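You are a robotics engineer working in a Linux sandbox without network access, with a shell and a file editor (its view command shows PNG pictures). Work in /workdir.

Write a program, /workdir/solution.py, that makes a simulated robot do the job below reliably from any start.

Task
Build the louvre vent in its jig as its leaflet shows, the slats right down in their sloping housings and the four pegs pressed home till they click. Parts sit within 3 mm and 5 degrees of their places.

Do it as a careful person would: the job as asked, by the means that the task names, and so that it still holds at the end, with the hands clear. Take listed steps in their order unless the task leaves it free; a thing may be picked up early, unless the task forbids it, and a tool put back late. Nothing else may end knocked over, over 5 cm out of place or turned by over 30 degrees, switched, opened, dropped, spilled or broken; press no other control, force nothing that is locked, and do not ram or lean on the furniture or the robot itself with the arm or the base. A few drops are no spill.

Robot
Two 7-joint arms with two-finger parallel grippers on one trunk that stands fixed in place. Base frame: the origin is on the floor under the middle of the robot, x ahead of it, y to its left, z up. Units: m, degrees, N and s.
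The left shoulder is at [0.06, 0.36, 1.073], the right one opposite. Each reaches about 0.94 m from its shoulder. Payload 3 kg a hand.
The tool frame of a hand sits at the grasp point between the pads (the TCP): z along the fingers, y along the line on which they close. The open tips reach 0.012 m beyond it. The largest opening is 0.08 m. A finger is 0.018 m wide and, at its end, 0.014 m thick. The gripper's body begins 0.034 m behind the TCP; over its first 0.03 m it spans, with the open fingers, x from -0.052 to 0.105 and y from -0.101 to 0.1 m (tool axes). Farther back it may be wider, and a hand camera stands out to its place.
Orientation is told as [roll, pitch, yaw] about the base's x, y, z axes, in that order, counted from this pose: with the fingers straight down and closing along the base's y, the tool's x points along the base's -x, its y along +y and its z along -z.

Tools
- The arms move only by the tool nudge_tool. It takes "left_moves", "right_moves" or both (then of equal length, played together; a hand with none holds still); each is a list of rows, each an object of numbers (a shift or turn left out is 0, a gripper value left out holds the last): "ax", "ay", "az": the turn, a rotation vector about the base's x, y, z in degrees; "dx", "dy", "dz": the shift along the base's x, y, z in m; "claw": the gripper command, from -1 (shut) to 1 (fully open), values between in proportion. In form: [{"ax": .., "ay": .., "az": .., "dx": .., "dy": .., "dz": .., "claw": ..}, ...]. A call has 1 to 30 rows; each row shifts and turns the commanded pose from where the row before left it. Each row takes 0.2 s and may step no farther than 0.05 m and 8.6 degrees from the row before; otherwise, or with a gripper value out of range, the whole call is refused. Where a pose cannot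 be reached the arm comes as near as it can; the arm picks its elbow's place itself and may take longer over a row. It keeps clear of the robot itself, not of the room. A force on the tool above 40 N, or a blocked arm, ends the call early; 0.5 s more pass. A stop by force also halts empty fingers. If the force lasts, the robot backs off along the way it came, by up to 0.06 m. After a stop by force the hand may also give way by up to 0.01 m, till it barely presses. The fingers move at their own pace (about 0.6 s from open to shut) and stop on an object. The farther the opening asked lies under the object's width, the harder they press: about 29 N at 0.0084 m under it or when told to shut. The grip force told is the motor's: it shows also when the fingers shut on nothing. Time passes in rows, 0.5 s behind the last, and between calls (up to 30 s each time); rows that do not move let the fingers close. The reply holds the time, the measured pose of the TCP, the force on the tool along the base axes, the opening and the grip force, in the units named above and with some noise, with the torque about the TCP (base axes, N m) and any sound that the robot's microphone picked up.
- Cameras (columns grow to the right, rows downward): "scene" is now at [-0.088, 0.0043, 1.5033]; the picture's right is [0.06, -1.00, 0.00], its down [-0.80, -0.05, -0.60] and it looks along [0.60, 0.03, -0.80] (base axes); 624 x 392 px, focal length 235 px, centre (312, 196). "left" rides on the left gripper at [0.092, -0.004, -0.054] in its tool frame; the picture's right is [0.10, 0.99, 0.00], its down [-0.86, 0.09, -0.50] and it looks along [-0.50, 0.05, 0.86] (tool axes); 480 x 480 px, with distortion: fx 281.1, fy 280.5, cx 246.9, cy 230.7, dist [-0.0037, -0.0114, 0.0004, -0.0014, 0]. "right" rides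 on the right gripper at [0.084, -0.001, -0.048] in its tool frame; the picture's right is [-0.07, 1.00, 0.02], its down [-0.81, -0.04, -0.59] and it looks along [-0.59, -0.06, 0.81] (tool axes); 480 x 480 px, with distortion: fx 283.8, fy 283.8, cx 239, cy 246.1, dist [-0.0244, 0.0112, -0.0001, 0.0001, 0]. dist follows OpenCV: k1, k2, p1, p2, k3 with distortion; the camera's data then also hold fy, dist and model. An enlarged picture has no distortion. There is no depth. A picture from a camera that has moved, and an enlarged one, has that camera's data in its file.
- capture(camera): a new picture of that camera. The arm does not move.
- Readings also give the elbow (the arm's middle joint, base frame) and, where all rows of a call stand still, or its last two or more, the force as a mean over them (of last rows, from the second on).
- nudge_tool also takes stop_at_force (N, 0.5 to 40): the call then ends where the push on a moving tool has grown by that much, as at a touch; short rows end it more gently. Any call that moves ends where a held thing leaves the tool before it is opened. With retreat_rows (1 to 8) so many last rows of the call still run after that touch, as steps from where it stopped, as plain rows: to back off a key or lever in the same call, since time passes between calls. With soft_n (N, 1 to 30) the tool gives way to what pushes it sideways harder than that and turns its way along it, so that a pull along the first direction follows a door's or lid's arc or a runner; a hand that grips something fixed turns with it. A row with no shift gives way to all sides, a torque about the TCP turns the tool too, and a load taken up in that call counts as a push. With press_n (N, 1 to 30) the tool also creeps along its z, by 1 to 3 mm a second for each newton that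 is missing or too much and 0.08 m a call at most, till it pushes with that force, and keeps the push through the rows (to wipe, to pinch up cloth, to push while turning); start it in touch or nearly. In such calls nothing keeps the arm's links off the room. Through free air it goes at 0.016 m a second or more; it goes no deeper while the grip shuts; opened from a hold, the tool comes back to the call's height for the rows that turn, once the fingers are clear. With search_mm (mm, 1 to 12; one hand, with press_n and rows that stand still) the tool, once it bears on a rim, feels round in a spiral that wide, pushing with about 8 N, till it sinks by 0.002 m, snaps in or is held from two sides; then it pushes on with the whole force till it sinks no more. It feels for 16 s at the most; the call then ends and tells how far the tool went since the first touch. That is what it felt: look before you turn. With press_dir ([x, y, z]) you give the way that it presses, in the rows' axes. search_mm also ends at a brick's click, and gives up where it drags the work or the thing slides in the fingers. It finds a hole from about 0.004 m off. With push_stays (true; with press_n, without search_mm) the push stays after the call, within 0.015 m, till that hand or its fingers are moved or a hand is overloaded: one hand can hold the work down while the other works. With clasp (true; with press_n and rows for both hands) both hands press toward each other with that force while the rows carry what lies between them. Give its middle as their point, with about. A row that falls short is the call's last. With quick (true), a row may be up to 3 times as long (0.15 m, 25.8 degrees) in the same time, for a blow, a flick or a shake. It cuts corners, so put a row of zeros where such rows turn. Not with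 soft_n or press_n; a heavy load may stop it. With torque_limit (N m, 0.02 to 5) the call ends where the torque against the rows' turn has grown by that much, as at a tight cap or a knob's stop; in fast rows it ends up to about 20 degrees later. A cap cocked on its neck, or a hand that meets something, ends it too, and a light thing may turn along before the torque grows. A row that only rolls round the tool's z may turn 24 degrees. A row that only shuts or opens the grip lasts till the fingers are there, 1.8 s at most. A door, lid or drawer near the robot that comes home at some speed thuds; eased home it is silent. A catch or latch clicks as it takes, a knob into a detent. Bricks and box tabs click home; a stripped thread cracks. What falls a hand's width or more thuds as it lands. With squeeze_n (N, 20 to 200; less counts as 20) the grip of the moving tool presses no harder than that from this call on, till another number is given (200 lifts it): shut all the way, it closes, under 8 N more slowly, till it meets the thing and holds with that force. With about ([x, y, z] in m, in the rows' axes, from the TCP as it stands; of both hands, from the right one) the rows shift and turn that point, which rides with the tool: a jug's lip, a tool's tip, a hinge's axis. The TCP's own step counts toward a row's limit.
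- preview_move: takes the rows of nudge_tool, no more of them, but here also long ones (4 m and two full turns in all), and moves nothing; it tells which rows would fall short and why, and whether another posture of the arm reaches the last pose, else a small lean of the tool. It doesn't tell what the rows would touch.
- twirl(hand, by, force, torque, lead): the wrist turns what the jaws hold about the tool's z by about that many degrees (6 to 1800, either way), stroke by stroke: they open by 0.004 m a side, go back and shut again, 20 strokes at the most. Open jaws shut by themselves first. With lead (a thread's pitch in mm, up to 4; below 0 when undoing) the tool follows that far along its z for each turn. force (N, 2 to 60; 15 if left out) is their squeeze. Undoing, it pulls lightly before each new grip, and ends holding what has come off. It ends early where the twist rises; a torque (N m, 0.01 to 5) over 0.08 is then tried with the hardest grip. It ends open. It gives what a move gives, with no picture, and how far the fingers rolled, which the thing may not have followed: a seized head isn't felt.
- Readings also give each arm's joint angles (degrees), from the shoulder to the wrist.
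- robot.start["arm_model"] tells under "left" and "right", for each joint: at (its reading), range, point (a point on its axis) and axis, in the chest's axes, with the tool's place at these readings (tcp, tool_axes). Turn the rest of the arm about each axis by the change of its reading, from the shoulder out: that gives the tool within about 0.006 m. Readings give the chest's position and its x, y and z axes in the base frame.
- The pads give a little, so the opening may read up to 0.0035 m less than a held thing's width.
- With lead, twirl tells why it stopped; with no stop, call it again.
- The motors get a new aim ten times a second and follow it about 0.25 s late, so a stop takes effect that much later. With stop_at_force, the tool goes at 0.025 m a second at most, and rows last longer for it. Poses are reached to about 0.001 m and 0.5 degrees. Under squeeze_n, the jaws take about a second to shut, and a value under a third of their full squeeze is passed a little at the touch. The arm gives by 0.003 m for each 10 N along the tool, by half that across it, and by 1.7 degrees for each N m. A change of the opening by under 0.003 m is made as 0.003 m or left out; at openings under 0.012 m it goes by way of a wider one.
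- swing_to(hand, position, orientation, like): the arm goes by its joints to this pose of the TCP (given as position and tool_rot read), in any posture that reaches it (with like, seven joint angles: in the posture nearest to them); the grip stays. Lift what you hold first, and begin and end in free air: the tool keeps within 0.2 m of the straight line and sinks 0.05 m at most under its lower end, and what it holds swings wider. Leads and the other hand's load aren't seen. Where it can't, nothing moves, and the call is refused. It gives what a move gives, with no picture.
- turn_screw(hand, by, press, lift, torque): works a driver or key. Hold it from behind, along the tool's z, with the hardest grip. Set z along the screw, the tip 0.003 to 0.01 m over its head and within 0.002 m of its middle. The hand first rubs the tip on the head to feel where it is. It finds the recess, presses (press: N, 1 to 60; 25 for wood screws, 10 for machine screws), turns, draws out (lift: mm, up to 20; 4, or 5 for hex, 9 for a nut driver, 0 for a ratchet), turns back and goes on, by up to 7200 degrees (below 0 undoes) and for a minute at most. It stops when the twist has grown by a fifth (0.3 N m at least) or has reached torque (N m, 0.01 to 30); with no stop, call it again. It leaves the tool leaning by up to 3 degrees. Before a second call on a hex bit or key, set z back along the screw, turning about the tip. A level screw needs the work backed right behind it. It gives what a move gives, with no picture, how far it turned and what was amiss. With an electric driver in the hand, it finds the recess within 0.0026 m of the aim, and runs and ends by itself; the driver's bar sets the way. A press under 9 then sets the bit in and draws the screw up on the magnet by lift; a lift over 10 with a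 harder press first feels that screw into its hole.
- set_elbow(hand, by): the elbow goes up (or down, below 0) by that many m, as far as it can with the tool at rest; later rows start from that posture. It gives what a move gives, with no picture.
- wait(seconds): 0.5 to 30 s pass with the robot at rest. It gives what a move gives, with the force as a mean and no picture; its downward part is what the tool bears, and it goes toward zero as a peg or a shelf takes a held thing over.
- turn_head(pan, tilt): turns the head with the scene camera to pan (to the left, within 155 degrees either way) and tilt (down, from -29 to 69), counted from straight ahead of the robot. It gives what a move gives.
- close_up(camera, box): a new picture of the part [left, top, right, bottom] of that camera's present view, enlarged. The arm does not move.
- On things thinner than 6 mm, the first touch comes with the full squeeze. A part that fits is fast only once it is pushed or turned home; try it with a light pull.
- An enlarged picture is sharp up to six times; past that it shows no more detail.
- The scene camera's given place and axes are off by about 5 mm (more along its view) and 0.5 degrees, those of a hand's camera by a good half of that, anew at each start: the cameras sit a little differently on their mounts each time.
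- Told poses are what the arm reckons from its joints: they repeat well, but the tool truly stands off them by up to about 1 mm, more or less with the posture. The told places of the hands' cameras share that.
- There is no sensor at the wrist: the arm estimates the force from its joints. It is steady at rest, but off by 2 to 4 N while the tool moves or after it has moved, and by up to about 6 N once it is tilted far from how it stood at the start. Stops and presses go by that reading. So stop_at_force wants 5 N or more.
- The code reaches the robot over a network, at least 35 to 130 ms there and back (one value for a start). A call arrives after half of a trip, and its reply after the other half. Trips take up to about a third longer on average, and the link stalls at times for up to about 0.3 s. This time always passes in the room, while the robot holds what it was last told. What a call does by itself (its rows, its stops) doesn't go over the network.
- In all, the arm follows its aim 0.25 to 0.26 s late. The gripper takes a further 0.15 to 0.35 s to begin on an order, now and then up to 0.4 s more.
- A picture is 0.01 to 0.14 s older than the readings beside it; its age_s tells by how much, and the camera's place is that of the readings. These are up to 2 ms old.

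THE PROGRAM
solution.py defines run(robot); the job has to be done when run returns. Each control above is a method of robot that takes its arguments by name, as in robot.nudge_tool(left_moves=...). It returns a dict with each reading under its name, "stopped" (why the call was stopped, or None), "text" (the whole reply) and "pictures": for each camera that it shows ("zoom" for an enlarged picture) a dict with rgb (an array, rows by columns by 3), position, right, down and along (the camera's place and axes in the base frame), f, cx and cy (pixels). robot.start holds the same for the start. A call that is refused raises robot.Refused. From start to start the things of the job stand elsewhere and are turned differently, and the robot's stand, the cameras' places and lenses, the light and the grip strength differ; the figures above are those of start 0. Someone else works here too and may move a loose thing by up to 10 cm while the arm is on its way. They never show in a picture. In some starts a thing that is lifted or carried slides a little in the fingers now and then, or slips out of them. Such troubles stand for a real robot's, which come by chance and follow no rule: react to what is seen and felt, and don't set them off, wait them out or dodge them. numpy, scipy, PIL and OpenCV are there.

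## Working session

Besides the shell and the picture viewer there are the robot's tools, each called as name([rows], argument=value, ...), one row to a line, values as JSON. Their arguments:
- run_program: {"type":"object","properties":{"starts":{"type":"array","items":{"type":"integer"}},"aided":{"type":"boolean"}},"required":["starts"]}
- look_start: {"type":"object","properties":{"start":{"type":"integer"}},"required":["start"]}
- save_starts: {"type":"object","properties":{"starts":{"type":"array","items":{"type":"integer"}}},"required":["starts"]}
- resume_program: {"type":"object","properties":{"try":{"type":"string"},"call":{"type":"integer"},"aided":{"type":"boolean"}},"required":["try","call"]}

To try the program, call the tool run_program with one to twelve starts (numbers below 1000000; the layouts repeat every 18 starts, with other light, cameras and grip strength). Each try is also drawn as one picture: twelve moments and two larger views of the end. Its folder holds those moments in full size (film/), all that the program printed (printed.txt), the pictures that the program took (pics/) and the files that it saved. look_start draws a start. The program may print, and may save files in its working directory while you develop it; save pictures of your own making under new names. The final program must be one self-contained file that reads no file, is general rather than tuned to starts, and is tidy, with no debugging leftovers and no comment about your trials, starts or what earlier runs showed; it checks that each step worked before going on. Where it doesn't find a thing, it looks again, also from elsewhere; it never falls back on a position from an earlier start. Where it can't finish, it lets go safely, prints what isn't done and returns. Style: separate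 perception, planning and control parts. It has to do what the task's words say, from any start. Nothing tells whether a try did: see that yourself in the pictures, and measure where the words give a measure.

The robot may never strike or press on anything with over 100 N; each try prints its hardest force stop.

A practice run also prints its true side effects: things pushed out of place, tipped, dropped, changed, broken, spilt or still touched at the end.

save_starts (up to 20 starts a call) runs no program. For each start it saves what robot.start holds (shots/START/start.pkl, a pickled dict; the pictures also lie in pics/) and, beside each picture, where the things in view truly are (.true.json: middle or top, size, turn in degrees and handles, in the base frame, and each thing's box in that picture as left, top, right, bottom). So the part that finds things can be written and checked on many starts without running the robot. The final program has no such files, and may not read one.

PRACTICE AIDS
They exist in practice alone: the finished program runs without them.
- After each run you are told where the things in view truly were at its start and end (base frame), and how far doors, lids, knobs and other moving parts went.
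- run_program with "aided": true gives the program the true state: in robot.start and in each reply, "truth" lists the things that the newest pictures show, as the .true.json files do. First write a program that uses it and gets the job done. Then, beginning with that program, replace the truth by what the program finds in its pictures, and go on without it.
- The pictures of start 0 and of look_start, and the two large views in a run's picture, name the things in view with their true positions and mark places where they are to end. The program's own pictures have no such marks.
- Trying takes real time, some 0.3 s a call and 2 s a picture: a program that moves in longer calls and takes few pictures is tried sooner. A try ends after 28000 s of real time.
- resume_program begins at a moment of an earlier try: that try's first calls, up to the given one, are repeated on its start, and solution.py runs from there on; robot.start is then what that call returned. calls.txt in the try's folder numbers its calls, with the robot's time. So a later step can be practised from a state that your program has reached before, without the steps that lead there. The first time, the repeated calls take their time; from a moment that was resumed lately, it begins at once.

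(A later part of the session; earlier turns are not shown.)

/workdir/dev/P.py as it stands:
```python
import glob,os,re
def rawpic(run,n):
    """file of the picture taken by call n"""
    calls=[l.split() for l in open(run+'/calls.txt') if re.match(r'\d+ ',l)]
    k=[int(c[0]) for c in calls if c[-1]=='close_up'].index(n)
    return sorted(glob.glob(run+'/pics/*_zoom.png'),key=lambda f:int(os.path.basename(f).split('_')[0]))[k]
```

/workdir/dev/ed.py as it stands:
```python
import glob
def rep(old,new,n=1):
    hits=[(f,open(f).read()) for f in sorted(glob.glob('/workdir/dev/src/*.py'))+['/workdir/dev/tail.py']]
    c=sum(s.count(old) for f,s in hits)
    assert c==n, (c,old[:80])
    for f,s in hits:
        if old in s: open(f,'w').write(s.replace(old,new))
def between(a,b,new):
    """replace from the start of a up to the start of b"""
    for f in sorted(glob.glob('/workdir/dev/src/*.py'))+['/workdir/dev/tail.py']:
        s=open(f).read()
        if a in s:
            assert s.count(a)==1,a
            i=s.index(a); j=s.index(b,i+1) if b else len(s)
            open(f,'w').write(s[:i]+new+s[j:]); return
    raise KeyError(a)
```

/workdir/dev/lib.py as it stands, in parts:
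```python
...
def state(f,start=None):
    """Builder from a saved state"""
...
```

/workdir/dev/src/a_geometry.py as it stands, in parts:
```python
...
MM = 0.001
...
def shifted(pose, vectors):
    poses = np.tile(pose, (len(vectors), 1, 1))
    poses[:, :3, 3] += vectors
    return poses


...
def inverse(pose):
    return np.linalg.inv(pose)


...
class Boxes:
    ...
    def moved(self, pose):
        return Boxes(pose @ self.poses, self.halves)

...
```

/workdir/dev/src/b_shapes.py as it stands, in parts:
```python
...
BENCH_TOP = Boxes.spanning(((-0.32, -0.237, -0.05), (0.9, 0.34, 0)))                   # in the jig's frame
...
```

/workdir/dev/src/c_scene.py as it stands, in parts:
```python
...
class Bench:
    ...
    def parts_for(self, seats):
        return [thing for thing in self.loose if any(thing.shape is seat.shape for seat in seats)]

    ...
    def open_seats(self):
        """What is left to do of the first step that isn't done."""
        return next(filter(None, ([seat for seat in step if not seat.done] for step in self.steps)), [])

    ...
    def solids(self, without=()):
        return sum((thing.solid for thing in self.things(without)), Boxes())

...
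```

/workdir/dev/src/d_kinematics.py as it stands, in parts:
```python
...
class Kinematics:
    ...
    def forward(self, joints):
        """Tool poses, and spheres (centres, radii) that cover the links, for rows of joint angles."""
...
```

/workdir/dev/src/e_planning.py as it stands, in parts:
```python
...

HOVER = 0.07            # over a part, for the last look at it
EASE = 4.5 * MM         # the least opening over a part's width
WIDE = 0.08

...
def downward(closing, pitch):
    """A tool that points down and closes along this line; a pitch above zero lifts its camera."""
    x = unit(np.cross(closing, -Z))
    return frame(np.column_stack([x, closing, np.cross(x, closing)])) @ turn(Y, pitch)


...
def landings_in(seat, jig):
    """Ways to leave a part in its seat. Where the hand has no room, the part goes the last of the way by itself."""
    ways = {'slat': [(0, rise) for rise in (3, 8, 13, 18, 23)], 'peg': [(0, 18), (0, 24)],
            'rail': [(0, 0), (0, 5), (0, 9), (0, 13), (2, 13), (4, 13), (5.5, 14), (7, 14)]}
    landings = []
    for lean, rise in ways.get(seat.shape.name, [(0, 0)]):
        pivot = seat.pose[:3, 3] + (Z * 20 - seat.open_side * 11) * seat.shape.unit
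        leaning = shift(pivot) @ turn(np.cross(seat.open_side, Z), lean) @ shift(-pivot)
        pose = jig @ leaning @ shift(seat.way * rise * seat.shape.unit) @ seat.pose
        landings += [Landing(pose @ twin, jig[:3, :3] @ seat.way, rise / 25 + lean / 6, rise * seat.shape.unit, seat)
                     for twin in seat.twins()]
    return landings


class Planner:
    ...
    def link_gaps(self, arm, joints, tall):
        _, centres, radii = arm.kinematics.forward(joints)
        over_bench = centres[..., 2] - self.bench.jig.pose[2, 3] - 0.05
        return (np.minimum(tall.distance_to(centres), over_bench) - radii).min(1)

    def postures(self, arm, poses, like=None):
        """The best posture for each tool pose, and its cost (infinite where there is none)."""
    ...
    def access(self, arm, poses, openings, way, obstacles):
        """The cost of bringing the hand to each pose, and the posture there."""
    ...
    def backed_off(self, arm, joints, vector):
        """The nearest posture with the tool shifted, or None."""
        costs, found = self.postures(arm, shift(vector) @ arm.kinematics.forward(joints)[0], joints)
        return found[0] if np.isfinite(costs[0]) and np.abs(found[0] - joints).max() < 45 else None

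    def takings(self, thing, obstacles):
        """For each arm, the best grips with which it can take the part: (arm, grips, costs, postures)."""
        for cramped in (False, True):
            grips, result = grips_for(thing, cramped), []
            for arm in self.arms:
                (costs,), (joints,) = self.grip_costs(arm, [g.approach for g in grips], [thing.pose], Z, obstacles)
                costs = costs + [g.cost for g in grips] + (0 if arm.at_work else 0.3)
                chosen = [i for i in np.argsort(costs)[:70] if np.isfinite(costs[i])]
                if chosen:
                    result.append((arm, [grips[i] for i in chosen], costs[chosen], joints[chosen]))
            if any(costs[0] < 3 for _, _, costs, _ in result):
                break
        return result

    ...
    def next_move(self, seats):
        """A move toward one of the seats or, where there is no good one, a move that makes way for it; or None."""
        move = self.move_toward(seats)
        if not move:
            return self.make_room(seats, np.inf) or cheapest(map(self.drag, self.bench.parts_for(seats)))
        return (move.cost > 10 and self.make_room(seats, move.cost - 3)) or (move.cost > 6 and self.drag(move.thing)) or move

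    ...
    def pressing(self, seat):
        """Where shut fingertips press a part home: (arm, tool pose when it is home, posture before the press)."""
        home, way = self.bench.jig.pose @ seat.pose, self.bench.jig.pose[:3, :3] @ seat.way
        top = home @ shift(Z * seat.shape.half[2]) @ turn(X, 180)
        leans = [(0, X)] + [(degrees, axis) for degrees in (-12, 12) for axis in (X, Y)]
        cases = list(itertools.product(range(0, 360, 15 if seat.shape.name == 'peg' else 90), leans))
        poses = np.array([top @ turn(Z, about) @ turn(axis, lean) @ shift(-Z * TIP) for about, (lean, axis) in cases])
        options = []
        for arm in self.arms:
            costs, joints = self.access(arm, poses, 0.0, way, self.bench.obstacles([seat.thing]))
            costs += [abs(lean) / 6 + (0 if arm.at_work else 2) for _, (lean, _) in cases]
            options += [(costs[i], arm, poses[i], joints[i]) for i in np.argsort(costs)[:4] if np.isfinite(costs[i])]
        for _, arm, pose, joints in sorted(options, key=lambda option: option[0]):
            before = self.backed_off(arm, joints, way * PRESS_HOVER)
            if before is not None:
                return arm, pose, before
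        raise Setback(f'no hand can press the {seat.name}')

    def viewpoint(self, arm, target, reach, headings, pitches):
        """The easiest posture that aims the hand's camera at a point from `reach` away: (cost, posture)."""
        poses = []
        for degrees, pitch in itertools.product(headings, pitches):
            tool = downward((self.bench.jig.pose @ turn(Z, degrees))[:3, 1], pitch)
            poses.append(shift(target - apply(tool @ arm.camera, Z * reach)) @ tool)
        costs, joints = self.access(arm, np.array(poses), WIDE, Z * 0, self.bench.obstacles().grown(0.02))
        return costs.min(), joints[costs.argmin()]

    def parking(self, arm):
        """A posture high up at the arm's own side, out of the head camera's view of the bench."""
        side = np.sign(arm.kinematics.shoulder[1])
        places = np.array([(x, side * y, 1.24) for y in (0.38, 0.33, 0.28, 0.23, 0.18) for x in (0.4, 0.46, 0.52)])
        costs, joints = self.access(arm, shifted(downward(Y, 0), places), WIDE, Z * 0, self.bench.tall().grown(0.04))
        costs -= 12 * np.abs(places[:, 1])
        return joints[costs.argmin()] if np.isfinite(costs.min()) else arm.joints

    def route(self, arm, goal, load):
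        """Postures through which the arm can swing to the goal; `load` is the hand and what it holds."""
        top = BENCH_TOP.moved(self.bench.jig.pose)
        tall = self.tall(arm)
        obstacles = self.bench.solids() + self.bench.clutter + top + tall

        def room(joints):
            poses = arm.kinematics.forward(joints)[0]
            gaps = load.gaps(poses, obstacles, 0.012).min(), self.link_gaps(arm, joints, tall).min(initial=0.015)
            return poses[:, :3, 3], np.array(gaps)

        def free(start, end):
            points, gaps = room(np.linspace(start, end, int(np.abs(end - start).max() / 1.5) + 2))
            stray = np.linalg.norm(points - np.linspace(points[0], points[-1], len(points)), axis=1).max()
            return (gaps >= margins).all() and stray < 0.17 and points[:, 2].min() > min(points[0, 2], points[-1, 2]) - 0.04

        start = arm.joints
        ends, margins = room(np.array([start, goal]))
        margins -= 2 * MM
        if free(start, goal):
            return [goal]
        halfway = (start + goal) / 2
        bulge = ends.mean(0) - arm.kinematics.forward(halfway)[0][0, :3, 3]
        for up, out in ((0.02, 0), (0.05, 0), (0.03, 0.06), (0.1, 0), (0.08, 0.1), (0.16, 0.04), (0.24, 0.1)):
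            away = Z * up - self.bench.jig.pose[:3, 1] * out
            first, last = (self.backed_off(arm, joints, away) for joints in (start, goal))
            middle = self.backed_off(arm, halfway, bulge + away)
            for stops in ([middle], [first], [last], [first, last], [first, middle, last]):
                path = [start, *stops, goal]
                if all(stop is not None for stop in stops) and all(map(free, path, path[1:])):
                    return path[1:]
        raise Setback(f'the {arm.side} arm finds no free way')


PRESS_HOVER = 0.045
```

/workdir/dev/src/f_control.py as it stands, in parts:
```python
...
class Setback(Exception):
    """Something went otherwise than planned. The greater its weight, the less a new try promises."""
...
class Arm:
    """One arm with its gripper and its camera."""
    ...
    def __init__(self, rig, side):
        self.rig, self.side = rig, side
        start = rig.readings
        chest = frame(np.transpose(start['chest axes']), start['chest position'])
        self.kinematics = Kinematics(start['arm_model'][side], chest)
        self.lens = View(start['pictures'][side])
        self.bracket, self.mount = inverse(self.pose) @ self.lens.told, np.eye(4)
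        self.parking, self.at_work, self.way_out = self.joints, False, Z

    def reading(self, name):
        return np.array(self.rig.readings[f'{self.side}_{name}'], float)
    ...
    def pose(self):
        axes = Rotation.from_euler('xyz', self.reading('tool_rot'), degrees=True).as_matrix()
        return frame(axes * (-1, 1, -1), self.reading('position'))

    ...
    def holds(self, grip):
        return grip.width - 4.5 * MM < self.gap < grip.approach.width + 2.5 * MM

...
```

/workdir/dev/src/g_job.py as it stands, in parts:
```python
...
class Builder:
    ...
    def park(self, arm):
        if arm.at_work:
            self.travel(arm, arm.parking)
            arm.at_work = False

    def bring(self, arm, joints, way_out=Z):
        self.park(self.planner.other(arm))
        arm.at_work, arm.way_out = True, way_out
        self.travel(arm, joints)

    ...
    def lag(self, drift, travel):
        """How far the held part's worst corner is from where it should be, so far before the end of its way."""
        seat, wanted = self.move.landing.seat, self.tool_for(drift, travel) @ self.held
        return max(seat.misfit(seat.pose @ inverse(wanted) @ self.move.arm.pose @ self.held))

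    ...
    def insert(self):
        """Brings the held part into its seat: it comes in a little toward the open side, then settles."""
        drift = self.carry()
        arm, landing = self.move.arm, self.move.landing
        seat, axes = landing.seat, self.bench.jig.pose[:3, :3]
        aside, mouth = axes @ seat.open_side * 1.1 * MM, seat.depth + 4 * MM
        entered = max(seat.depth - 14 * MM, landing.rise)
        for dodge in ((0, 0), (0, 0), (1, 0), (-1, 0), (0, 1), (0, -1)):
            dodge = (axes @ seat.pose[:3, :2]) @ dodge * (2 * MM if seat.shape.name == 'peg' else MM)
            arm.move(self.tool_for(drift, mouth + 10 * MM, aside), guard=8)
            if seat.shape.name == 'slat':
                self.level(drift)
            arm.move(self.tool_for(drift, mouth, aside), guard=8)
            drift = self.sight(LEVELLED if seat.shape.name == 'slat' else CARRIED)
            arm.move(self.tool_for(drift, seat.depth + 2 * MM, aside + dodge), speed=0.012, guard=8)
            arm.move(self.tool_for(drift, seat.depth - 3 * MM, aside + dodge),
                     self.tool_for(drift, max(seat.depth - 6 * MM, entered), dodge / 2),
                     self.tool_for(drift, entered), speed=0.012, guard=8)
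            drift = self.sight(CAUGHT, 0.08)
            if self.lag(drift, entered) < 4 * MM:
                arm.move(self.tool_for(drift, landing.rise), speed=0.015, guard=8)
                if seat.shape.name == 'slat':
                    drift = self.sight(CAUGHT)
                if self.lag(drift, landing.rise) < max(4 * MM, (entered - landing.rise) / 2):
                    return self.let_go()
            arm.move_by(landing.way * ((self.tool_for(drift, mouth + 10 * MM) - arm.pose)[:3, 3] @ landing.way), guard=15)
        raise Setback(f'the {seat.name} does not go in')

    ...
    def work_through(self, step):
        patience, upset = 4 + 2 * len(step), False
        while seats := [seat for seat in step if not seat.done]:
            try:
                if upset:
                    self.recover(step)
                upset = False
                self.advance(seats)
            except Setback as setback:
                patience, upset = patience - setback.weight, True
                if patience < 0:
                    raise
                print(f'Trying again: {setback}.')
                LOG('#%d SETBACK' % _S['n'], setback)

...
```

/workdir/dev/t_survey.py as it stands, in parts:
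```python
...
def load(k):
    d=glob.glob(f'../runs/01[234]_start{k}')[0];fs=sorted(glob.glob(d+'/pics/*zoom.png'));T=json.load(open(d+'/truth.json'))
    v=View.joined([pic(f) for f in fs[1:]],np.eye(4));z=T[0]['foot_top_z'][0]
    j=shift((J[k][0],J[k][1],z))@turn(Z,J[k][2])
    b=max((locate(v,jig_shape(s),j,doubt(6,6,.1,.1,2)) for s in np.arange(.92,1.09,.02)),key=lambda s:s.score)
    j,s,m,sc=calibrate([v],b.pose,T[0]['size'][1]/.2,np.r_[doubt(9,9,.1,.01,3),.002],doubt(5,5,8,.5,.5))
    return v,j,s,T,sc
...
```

```bash
cd /workdir/dev; python3 - <<'E'
from ed import *
rep("(0, 13), (2, 13), (4, 13), (5.5, 14), (7, 14)]}","(0, 13), (0, 16), (1.5, 16), (3, 16), (4, 17), (6, 17)]}")
rep("rise / 25 + lean / 6,","rise / 25 + (lean / 3.3) ** 2,\n                            ")
rep("if self.lag(drift, entered) < 4 * MM:","if self.lag(drift, entered) < min(4 * MM, seat.depth - entered - 0.8 * MM):")
between("    def parking(self","PRESS_HOVER = 0.045",'''    def parking(self, arm):
        """A posture high up at the arm's own side, out of the head camera's view, with a free way to the work."""
        side, tall = np.sign(arm.kinematics.shoulder[1]), self.bench.tall()
        places = np.array([(x, side * y, 1.24) for y in np.arange(0.08, 0.39, 0.05) for x in (0.4, 0.46, 0.52)])
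        costs, joints = self.access(arm, shifted(downward(Y, 0), places), WIDE, Z * 0, tall.grown(0.04))
        _, (at_work,) = self.postures(arm, shifted(downward(Y, 0), [self.bench.jig.pose[:3, 3] + (0, -0.1, 0.2)]))
        costs += [5 * (self.link_gaps(arm, np.linspace(posture, at_work, 15), tall).min() < 0.02) for posture in joints]
        costs -= 12 * np.abs(places[:, 1])
        return joints[costs.argmin()] if np.isfinite(costs.min()) else arm.joints

    def route(self, arm, goal, load):
        """Postures through which the arm can swing to the goal; `load` is the hand and what it holds."""
        top = BENCH_TOP.moved(self.bench.jig.pose)
        tall = self.tall(arm)
        obstacles = self.bench.solids() + self.bench.clutter + top + tall

        def room(joints):
            poses = arm.kinematics.forward(joints)[0]
            gaps = load.gaps(poses, obstacles, 0.012).min(), self.link_gaps(arm, joints, tall).min(initial=0.015)
            return poses[:, :3, 3], np.array(gaps)

        def free(start, end):
            points, gaps = room(np.linspace(start, end, int(np.abs(end - start).max() / 1.5) + 2))
            stray = np.linalg.norm(points - np.linspace(points[0], points[-1], len(points)), axis=1).max()
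            return (gaps >= margins).all() and stray < 0.17 and points[:, 2].min() > points[[0, -1], 2].min() - 0.04

        start = arm.joints
        ends, margins = room(np.array([start, goal]))
        margins -= 2 * MM
        if free(start, goal):
            return [goal]
        halfway = (start + goal) / 2
        bulge = ends.mean(0) - arm.kinematics.forward(halfway)[0][0, :3, 3]
        for up, out in ((0.02, 0), (0.05, 0), (0.03, 0.06), (0.1, 0), (0.08, 0.1), (0.16, 0.04), (0.24, 0.1)):
            away = Z * up - self.bench.jig.pose[:3, 1] * out
            first, last = (self.backed_off(arm, joints, away) for joints in (start, goal))
            middle = self.backed_off(arm, halfway, bulge + away)
            for stops in ([middle], [first], [last], [first, last], [first, middle, last]):
                path = [start, *stops, goal]
                if all(stop is not None for stop in stops) and all(map(free, path, path[1:])):
                    return path[1:]
        path = random_path(start, goal, arm.kinematics.limits + (8, -8), free)
        if not path:
            arm.handicap += 3
            raise Setback(f'the {arm.side} arm finds no free way')
        return path


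def random_path(start, goal, limits, free):
    """Grows trees of free swings from both ends till they meet. Returns the postures after the start, or None."""
    trees, chance = ([[start]], [[goal]]), np.random.default_rng(0)

    def nearest(tree, posture):
        return sorted(tree, key=lambda path: np.linalg.norm((path[-1] - posture) * (3, 3, 3, 3, 2, 2, 1)))

    for attempt in range(3000):
        grown, other = trees[attempt % 2], trees[1 - attempt % 2]
        stop = start + (goal - start) * chance.random(7) + chance.normal(0, 5 + attempt / 100, 7)
        branch = nearest(grown, stop)[0]
        stop = np.clip(stop + (branch[-1] - stop) * chance.choice((0, 0.5, 0.75)), *limits.T)
        if not (free(stop, stop) and free(branch[-1], stop)):
            continue
        grown.append(branch + [stop])
        ending = next((path for path in nearest(other, stop)[:2] if free(stop, path[-1])), None)
        if ending:
            rest, path = (grown[-1] + ending[::-1])[::-1 if attempt % 2 else 1], []
            while len(rest) > 1:
                rest = rest[next((k for k in range(len(rest) - 1, 1, -1) if free(rest[0], rest[k])), 1):]
                path.append(rest[0])
            return path
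    return None


''')
rep("\n\nPRESS_HOVER = 0.045\n","")
rep("HOVER = 0.07            # over a part, for the last look at it\n","HOVER = 0.07            # over a part, for the last look at it\nPRESS_HOVER = 0.045     # before a part that is to be pressed home\n")
rep("        self.parking, self.at_work, self.way_out = self.joints, False, Z\n","        self.parking, self.at_work, self.way_out = self.joints, False, Z\n        self.handicap = 0.0     # grows where this arm gets stuck, so that the other one is tried\n")
rep("(0 if arm.at_work else 0.3)","(0 if arm.at_work else 0.3) + arm.handicap")
rep("(0 if arm.at_work else 2) for","(0 if arm.at_work else 2) + arm.handicap for")
rep("        return costs.min(), joints[costs.argmin()]","        return costs.min() + arm.handicap, joints[costs.argmin()]")
rep("""        patience, upset = 4 + 2 * len(step), False
""","""        patience, upset = 4 + 2 * len(step), False
        for arm in self.arms:
            arm.handicap = 0.0
""")
E
cat >> lib.py <<'E'
def first(run): return sorted(glob.glob('/workdir/runs/%s/s*.pkl'%run),key=lambda f:int(f.split('/s')[-1][:-4]))[0]
def newest(s): return [os.path.basename(d) for d in sorted(glob.glob('/workdir/runs/*_start*')) if int(d.split('start')[-1].split('_')[0])%18==s and glob.glob(d+'/s0*.pkl')][-1]
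import os
def dry(f,verbose=False):
    """plans the whole job from a saved state, moving things by decree"""
    b=state(f);B=b.bench;P=b.planner;H=inverse(B.jig.pose);out=[];R=b.rig.readings
    def swing(arm,s,e): R[arm.side+'_joint angles']=e
    Arm.swing=swing
    old=P.route
    def route(*a):
        t=time.time();p=old(*a)
        if time.time()-t>2 or len(p)>2: out.append('<route %d %.0fs>'%(len(p),time.time()-t))
        return p
    P.route=route
    for a in b.arms: a.parking=P.parking(a);swing(a,0,a.parking);a.at_work=False
    out.append('park %.2f'%b.arms[0].kinematics.forward(b.arms[0].parking)[0][0,1,3])
    try:
      for k in range(40):
        seats=B.open_seats()
        if not seats or not B.parts_for(seats): break
        m=P.next_move(seats)
        if not m: out.append('NO WAY %s'%[((H@t.pose)[:2,3]*1000).round().tolist() for t in B.parts_for(seats)]);break
        a=m.arm;out.append('%s%s%s%.0f'%(a.side[0].upper(),m.thing.shape.name.split()[-1][:2],'' if m.landing.seat else '>' if m.grip.width else '~',m.cost))
        if verbose: print(out[-1],(H@m.thing.pose)[:2,3],(H@m.landing.pose)[:2,3],m.grip.pose[:3,3],m.landing.rise)
        R[a.side+'_finger_gap']=.08;b.bring(a,m.over_part)
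        if m.grip.width:
            R[a.side+'_finger_gap']=m.grip.width;B.loose.remove(m.thing);b.move,b.held=m,inverse(m.grip.pose);b.bring(a,m.over_landing);b.move=None
            if not m.landing.seat: B.loose.append(m.thing)
        m.thing.pose=m.landing.pose
        s=m.landing.seat
        if s:
            m.thing.pose=B.jig.pose@s.pose;s.thing=m.thing;a,_,j=P.pressing(s);b.bring(a,j);s.done=True
      for a in b.arms: b.park(a)
    except Setback as e: out.append('SETBACK %s'%e)
    print(' '.join(out),'| left',sum(not s.done for s in B.seats),flush=True);return b
E
cat > D <<'E'
#!/bin/bash
# D layouts.. : dry runs (planner only), two at a time
printf '%s\n' "$@" | OMP_NUM_THREADS=1 OPENBLAS_NUM_THREADS=1 xargs -P2 -I{} bash -c 'echo "t=time.time();import io,contextlib
o=io.StringIO()
with contextlib.redirect_stdout(o): dry(first(newest({})))
print({},\"%ds\"%(time.time()-t),o.getvalue().strip())" | /workdir/dev/R'
E
chmod +x D; ./D 0 1 2 3 4 6 7 8 9 11 13
```

```text
1 17s park 0.38 Lst1 <route 3 1s> Lst1 Lsl0 Lsl1 Lsl1 Lsl3 Lra5 Lra1 Lpe>5 Lpe2 Lpe>6 Lpe3 Lpe~2 Lpe2 | left 1
0 19s park 0.38 Rst1 Rst0 Lsl1 Lsl2 Lsl1 Lsl>3 <route 4 0s> Lsl1 Lra5 Lra>6 Lra1 Rpe4 Rpe>3 Rpe3 <route 4 0s> Rpe>3 Rpe2 Rpe>4 Rpe2 | left 0
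2 17s park 0.38 Lst1 Lst1 Lsl0 Lsl1 Lsl1 Lsl2 Lra5 Lra1 Lpe>2 Lpe2 Lpe>5 Rpe2 <route 4 0s> Lpe>6 Lpe2 NO WAY [[333.0, -59.0]] | left 1
3 34s park 0.38 Lst0 Lra>0 Lst2 Lsl1 Lsl2 Lsl4 Lsl0 Lra1 Lra1 Lpe>4 Lpe2 Lpe>6 Lpe3 Lpe~3 Lpe>2 Lpe2 Lpe~13 Lpe>11 Lpe2 | left 0
4 19s park 0.38 Lst1 Rst1 Lsl1 Lsl1 Lsl2 Lsl>2 Lsl1 Lra3 Lra1 Lpe2 Lpe3 Rpe2 <route 4 0s> Rpe~7 Rpe>7 Rpe2 | left 0
6 19s park 0.38 Lst0 Rst1 <route 4 0s> Lsl1 Lsl3 Lsl1 Lsl>6 Lsl4 <route 3 0s> Rra2 Rra1 Rpe3 Rpe3 Rpe~4 Rpe>2 Rpe2 Lpe~6 Lpe>5 Lpe2 | left 0
7 37s park 0.33 Lst1 Lst1 Lsl1 Lsl3 Lsl1 Lsl>9 <route 3 0s> Lsl>2 Lsl>2 Lsl>2 Lsl>2 Lsl>2 Lsl>2 Lsl>2 Lsl>2 Lsl>2 Lsl>2 Lsl>2 Lsl>2 Lsl>2 Lsl>2 Lsl>2 Lsl>2 Lsl>2 Lsl>2 Lsl>2 Lsl>2 Lsl>2 Lsl>2 Lsl>2 Lsl>2 Lsl>2 Lsl>2 Lsl>2 Lsl>2 Lsl>2 Lsl>2 Lsl>2 Lsl>2 Lsl>2 Lsl>2 | left 7
8 20s park 0.38 Rst0 Rst1 Rsl1 Rra>0 Rsl2 Rsl2 <route 4 0s> Rra>0 Rsl6 <route 4 0s> Rra1 Rra1 Rpe5 Rpe>5 Rpe3 Rpe>4 Rpe2 Rpe>4 Rpe2 | left 0
9 25s park 0.38 Lst1 Rst3 <route 3 0s> <route 3 0s> Lsl0 Lsl1 Lsl1 Lra>1 Lsl1 Lra2 Lra1 Lpe4 Lpe4 <route 3 0s> Lpe>7 Lpe2 Lpe~2 Lpe>3 Lpe2 | left 0
11 44s park 0.33 Lst1 Lst0 Lsl1 Lsl2 Lsl4 <route 4 0s> Lsl6 Lra1 Lra1 Rpe5 <route 4 0s> Rpe7 Rpe>7 Rpe2 <route 4 0s> NO WAY [[267.0, -59.0]] | left 1
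13 28s park 0.38 Lst0 Rst1 <route 3 0s> Lsl2 Lsl1 Lsl2 Lra>0 Lsl3 Lra2 Lra1 Rpe~2 Rpe4 Lpe>5 Rpe2 Rpe>5 Rpe2 Rpe~2 Rpe>3 Rpe2 | left 0
```

```bash
cd /workdir && ls dev dev/src runs | head -100 && wc -l dev/src/*.py && cat dev/build.sh && cat dev/tail.py && cat dev/D dev/L dev/T dev/R
```

```text
dev:
D
L
P.py
R
T
build.sh
ed.py
lib.py
m1.py
m2.py
m3.py
meas.py
src
t_bench.py
t_cal.py
t_jig.py
t_kin.py
t_post.py
t_survey.py
tail.py

dev/src:
a_geometry.py
b_shapes.py
c_perception.py
c_scene.py
d_kinematics.py
e_planning.py
f_control.py
g_job.py

runs:
002_start1
003_start0
004_start0
006_start0
007_start0
008_start0
009_start0
010_start0
010_start1
010_start2
010_start3
010_start4
010_start5
010_start6
010_start7
010_start8
011_start10
011_start11
011_start12
011_start13
011_start14
011_start15
011_start16
011_start17
011_start9
012_start1
013_start0
013_start10
013_start11
013_start12
013_start2
013_start3
013_start4
013_start5
013_start6
013_start7
013_start8
013_start9
014_start13
014_start14
014_start15
014_start16
014_start17
015_start6
016_start6
017_start11
017_start13
017_start6
018_start11
018_start13
018_start6
019_start13
019_start2
019_start4
019_start6
019_start8
022_start0
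022_start1
022_start3
022_start4
022_start5
022_start6
023_start1
024_start0
024_start1
024_start5
024_start7
   180 dev/src/a_geometry.py
   204 dev/src/b_shapes.py
   258 dev/src/c_perception.py
   262 dev/src/c_scene.py
    79 dev/src/d_kinematics.py
   486 dev/src/e_planning.py
   157 dev/src/f_control.py
   408 dev/src/g_job.py
  2034 total
#!/bin/bash
# build.sh [final] : concatenates the sources; without "final" the logging tail is added
cd /workdir/dev; cat src/*.py > ../solution.py
[ "$1" = final ] || cat tail.py $@ >> ../solution.py
python3 -m py_compile ../solution.py && wc -l ../solution.py


# ---- development logging
import time as _time
_log = open('log.txt', 'w')
def LOG(*a):
    print(*[np.round(x, 2).tolist() if isinstance(x, (np.ndarray, float)) else x for x in a], file=_log, flush=True)
LOGS = []
def _tw(p):
    return np.r_[p[:3, 3] * 1000, Rotation.from_matrix(p[:3, :3]).as_rotvec(degrees=True)].round(1)
_S = dict(n=0, view=None, sights=[], b=None)
def _flush():
    v = _S['view']
    if v is None: return
    im = np.clip(v.image, 0, 255).astype(np.uint8)[..., ::-1].copy()
    for k, (name, q, sc) in enumerate(_S['sights']):
        for p in q: cv2.circle(im, tuple((p * 16).astype(int)), 10, [(255, 0, 255), (255, 255, 0), (0, 255, 0), (0, 0, 255)][k % 4], -1, cv2.LINE_AA, 4)
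    if im.shape[0] == 480: im = im[::-1, ::-1].copy()
    cv2.putText(im, ' '.join('%s%d' % (n[:3], s * 100) for n, _, s in _S['sights']), (3, im.shape[0] - 6), 0, .45, (0, 255, 255), 1)
    cv2.imwrite('v%03d.jpg' % v.n, im); _S['view'] = None
def _wrap(owner, name):
    def deco(f):
        old = getattr(owner, name) if owner else globals()[name]
        new = lambda *a, **k: f(old, *a, **k)
        setattr(owner, name, new) if owner else globals().__setitem__(name, new)
    return deco
@_wrap(View, '__init__')
def _(old, self, *a, **k):
    old(self, *a, **k); self.n = _S['n']
@_wrap(None, 'locate')
def _(old, view, shape, *a, **k):
    s = old(view, shape, *a, **k)
    if _S['view'] is not view: _flush(); _S['view'] = view; _S['sights'] = []
    if len(s.shown):
        q = view.project(apply(s.pose, shape.points[s.shown])); L = _S['sights']
        same = [x for x in L if np.linalg.norm(x[1].mean(0) - q.mean(0)) < (25 if view.size[0] > 480 else 90) and (x[0] == shape.name or view.size[0] > 480)]
        if all(x[2] < s.score for x in same) and (s.score > .66 or len(L) < 4):
            _S['sights'] = [x for x in L if not any(x is y for y in same)] + [(shape.name, q, s.score)]
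    _S['last'] = s
    return s
@_wrap(Rig, 'call')
def _(old, self, control, **k):
    _S['n'] += 1
    try: r = old(self, control, **k)
    except Setback as e: LOG('   #%d' % _S['n'], str(e)); raise
    extra = [l for l in r['text'].split('\n') if l and l.split(':')[0] not in r and control != 'close_up' and 'head pan' not in l]
    if (r['stopped'] and k.get('stop_at_force') not in (6.01, 10.01)) or extra: LOG('   #%d' % _S['n'], control, str(r['stopped']).replace('the force on the tool', 'F')[11:70] if r['stopped'] else '', [e[:90] for e in extra if not e.startswith('stopped')])
    if any(w in r['text'] for w in ('heard',)): LOG('   #%d' % _S['n'], [l[:70] for l in r['text'].split('\n') if any(w in l for w in ('heard',))])
    if r.get('truth'):
        import json
        open('truth.jsonl', 'a').write(json.dumps([_S['n'], r['truth'] + [dict(name='TOOL', poses=[a.pose for a in self.arms], gaps=[a.gap for a in self.arms], joints=[a.joints for a in self.arms])]], default=lambda o: o.tolist()) + '\n')
    if _S['b'] and control in ('swing_to', 'nudge_tool'):
        a = self.arms[0]; _, c, rad = a.kinematics.forward(a.joints); g = (BENCH_BACK[1:2].moved(_S['b'].jig.pose).distance_to(c) - rad).min()
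        if g < .008 and g < _S.get('g', 1) - .002: LOG('   #%d POST' % _S['n'], control, round(g * 1000), 'from', round(_S.get('g', 1) * 1000))
        _S['g'] = g
    if r['stopped'] and ('limit' in r['stopped'] or 'blocked' in r['stopped']): LOG('   #%d HARD' % _S['n'], r['stopped'][:200])
    if control == 'swing_to':
        d = np.abs(np.array(r[k['hand'] + '_joint angles']) - k['like']).max()
        if d > 6: LOG('   #%d swing off' % _S['n'], np.array(k['like']).round(), np.array(r[k['hand'] + '_joint angles']).round())
    return r
@_wrap(None, 'calibrate')
def _(old, views, *a):
    r = old(views, *a); LOG('calibrate', len(views), _tw(r[0]), round(r[1], 4), 'mount', _tw(r[2]), r[3]); return r
@_wrap(Bench, 'take_in')
def _(old, self, view, *a, **k):
    t = _time.time(); old(self, view, *a, **k); _S['b'] = self
    LOG('#%d take_in %.0fs missing' % (_S['n'], _time.time() - t), {s.name: n for s, n in self.missing().items()})
@_wrap(Planner, 'next_move')
def _(old, self, seats):
    import pickle
    b = self.bench
    pickle.dump(dict(jig=b.jig.pose, scale=b.scale, loose=[(t.shape.name, t.pose) for t in b.loose], placed=[s.thing and s.thing.pose for s in b.seats], done=[s.done for s in b.seats],
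                     fix={n: (t.shape.half, t.pose) for n, t in b.fixtures.items()}, clutter=(b.clutter.poses, b.clutter.halves), head=self.arms[0].rig.head_mount,
                     arms=[(a.mount, a.parking, a.at_work, a.bracket) for a in self.arms], readings={k: v for k, v in self.arms[0].rig.readings.items() if k != 'pictures'}), open('s%03d.pkl' % _S['n'], 'wb'))
    t = _time.time(); m = old(self, seats)
    if m: LOG('#%d PLAN %.0fs' % (_S['n'], _time.time() - t), m.arm.side, m.thing.shape.name, (inverse(b.jig.pose) @ m.thing.pose)[:2, 3], '->', m.landing.seat.name if m.landing.seat else (inverse(b.jig.pose) @ m.landing.pose)[:2, 3],
              'cost', float(m.cost), 'grip', (m.grip.pose[:3, 3] * 1000).round(), 'w%d s%d' % (m.grip.width * 1000, angle(m.grip.pose, m.grip.approach.pose)), 'tilts', [round(float(np.degrees(np.arccos(-(p @ m.grip.pose)[2, 2] * .99999)))) for p in (m.thing.pose, m.landing.pose)], 'rise', round(m.landing.rise * 1000))
    return m
@_wrap(Builder, 'take')
def _(old, self, m):
    p = m.thing.pose
    try: old(self, m)
    finally: LOG(' #%d take' % _S['n'], float(_S['last'].score), _tw(inverse(p) @ m.thing.pose), 'gap', m.arm.gap * 1000)
@_wrap(Arm, 'wipe')
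def _(old, self, *a):
    p = self.pose; old(self, *a); LOG(' #%d wipe' % _S['n'], a[0] * 1000, (self.pose - p)[:3, 3] * 1000, self.reading('wrist_force'))
@_wrap(Builder, 'sight')
def _(old, self, *a, **k):
    LOGS.clear(); h = self.held; d = old(self, *a, **k); m = self.move; ref = m.landing.pose
    LOG(' #%d sight' % _S['n'], LOGS, [round(s[2] * 100) for s in _S['sights'] if s[0] == 'assembly'], *(['slid', _tw(self.held @ inverse(h))] if np.abs(_tw(self.held @ inverse(h))).max() > .45 else []), 'drift', ((d @ ref - ref)[:3, 3] * 1000).round(1), 'at', _tw(inverse(d @ ref) @ m.arm.pose @ self.held), 'F', m.arm.reading('wrist_force').round())
    return d
@_wrap(Builder, 'level')
def _(old, self, d):
    h = self.held; old(self, d); LOG(' #%d level slid' % _S['n'], _tw(self.held @ inverse(h)), 'gap', self.move.arm.gap * 1000)
@_wrap(Builder, 'inspect')
def _(old, self, arm, seat):
    try: r = old(self, arm, seat)
    except Setback: LOG(' #%d inspect failed' % _S['n'], [round(s[2] * 100) for s in _S['sights']]); raise
    LOG(' #%d inspect' % _S['n'], seat.name, [round(s[2] * 100) for s in _S['sights']], 'out', r[0] * 1000, _tw(inverse(self.bench.jig.pose @ seat.pose) @ seat.thing.pose)); return r
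@_wrap(None, 'run')
def _(old, robot):
    t = _time.time()
    try: old(robot)
    finally: _flush(); LOG('end %.0fs real' % (_time.time() - t))
#!/bin/bash
# D layouts.. : dry runs (planner only), two at a time
printf '%s\n' "$@" | OMP_NUM_THREADS=1 OPENBLAS_NUM_THREADS=1 xargs -P2 -I{} bash -c 'echo "t=time.time();import io,contextlib
o=io.StringIO()
with contextlib.redirect_stdout(o): dry(first(newest({})))
print({},\"%ds\"%(time.time()-t),o.getvalue().strip())" | /workdir/dev/R'
#!/bin/bash
# L start [grep pattern] : newest log of that start
d=$(ls -d /workdir/runs/*_start$1* | grep -E "start$1(\$|_)" | tail -1); echo $d
grep -E "${2:-.}" $d/log.txt | sed -e 's/\.0\b//g; s/-0\([], ]\)/0\1/g; s/, / /g' | cut -c1-${W:-170}
#!/usr/bin/env python3
# T start word n0 n1 : changes of truth (jig frame, mm) for things whose name has word
import json,sys,glob,pickle,os,numpy as np
d=os.path.dirname(sorted(glob.glob('/workdir/runs/*_start%s/truth.jsonl'%sys.argv[1]))[-1]); last=set()
J=np.linalg.inv(pickle.load(open(sorted(glob.glob(d+'/s*.pkl'))[0],'rb'))['jig']); y0=np.degrees(np.arctan2(J[1,0],J[0,0])); o=[]
for l in open(d+'/truth.jsonl'):
    n,t=json.loads(l)
    now={'%s %d %d %d y%d t%d'%(x['name'].split()[-1],*(J@[*x['centre'],1])[:3]*1000,x['yaw']+y0,x.get('tilt',0)) for x in t if sys.argv[2] in x['name']}
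    if int(sys.argv[3])<=n<=int(sys.argv[4]) and now-last: o.append('#%d '%n+' & '.join(sorted(now-last)))
    last|=now
print('; '.join(o))
#!/bin/bash
# R : runs python from stdin with the dev library loaded
cd /workdir/dev; (echo "from lib import *"; cat) > /tmp/r$$.py; PYTHONPATH=$PYTHONPATH:/workdir/dev python3 /tmp/r$$.py
```

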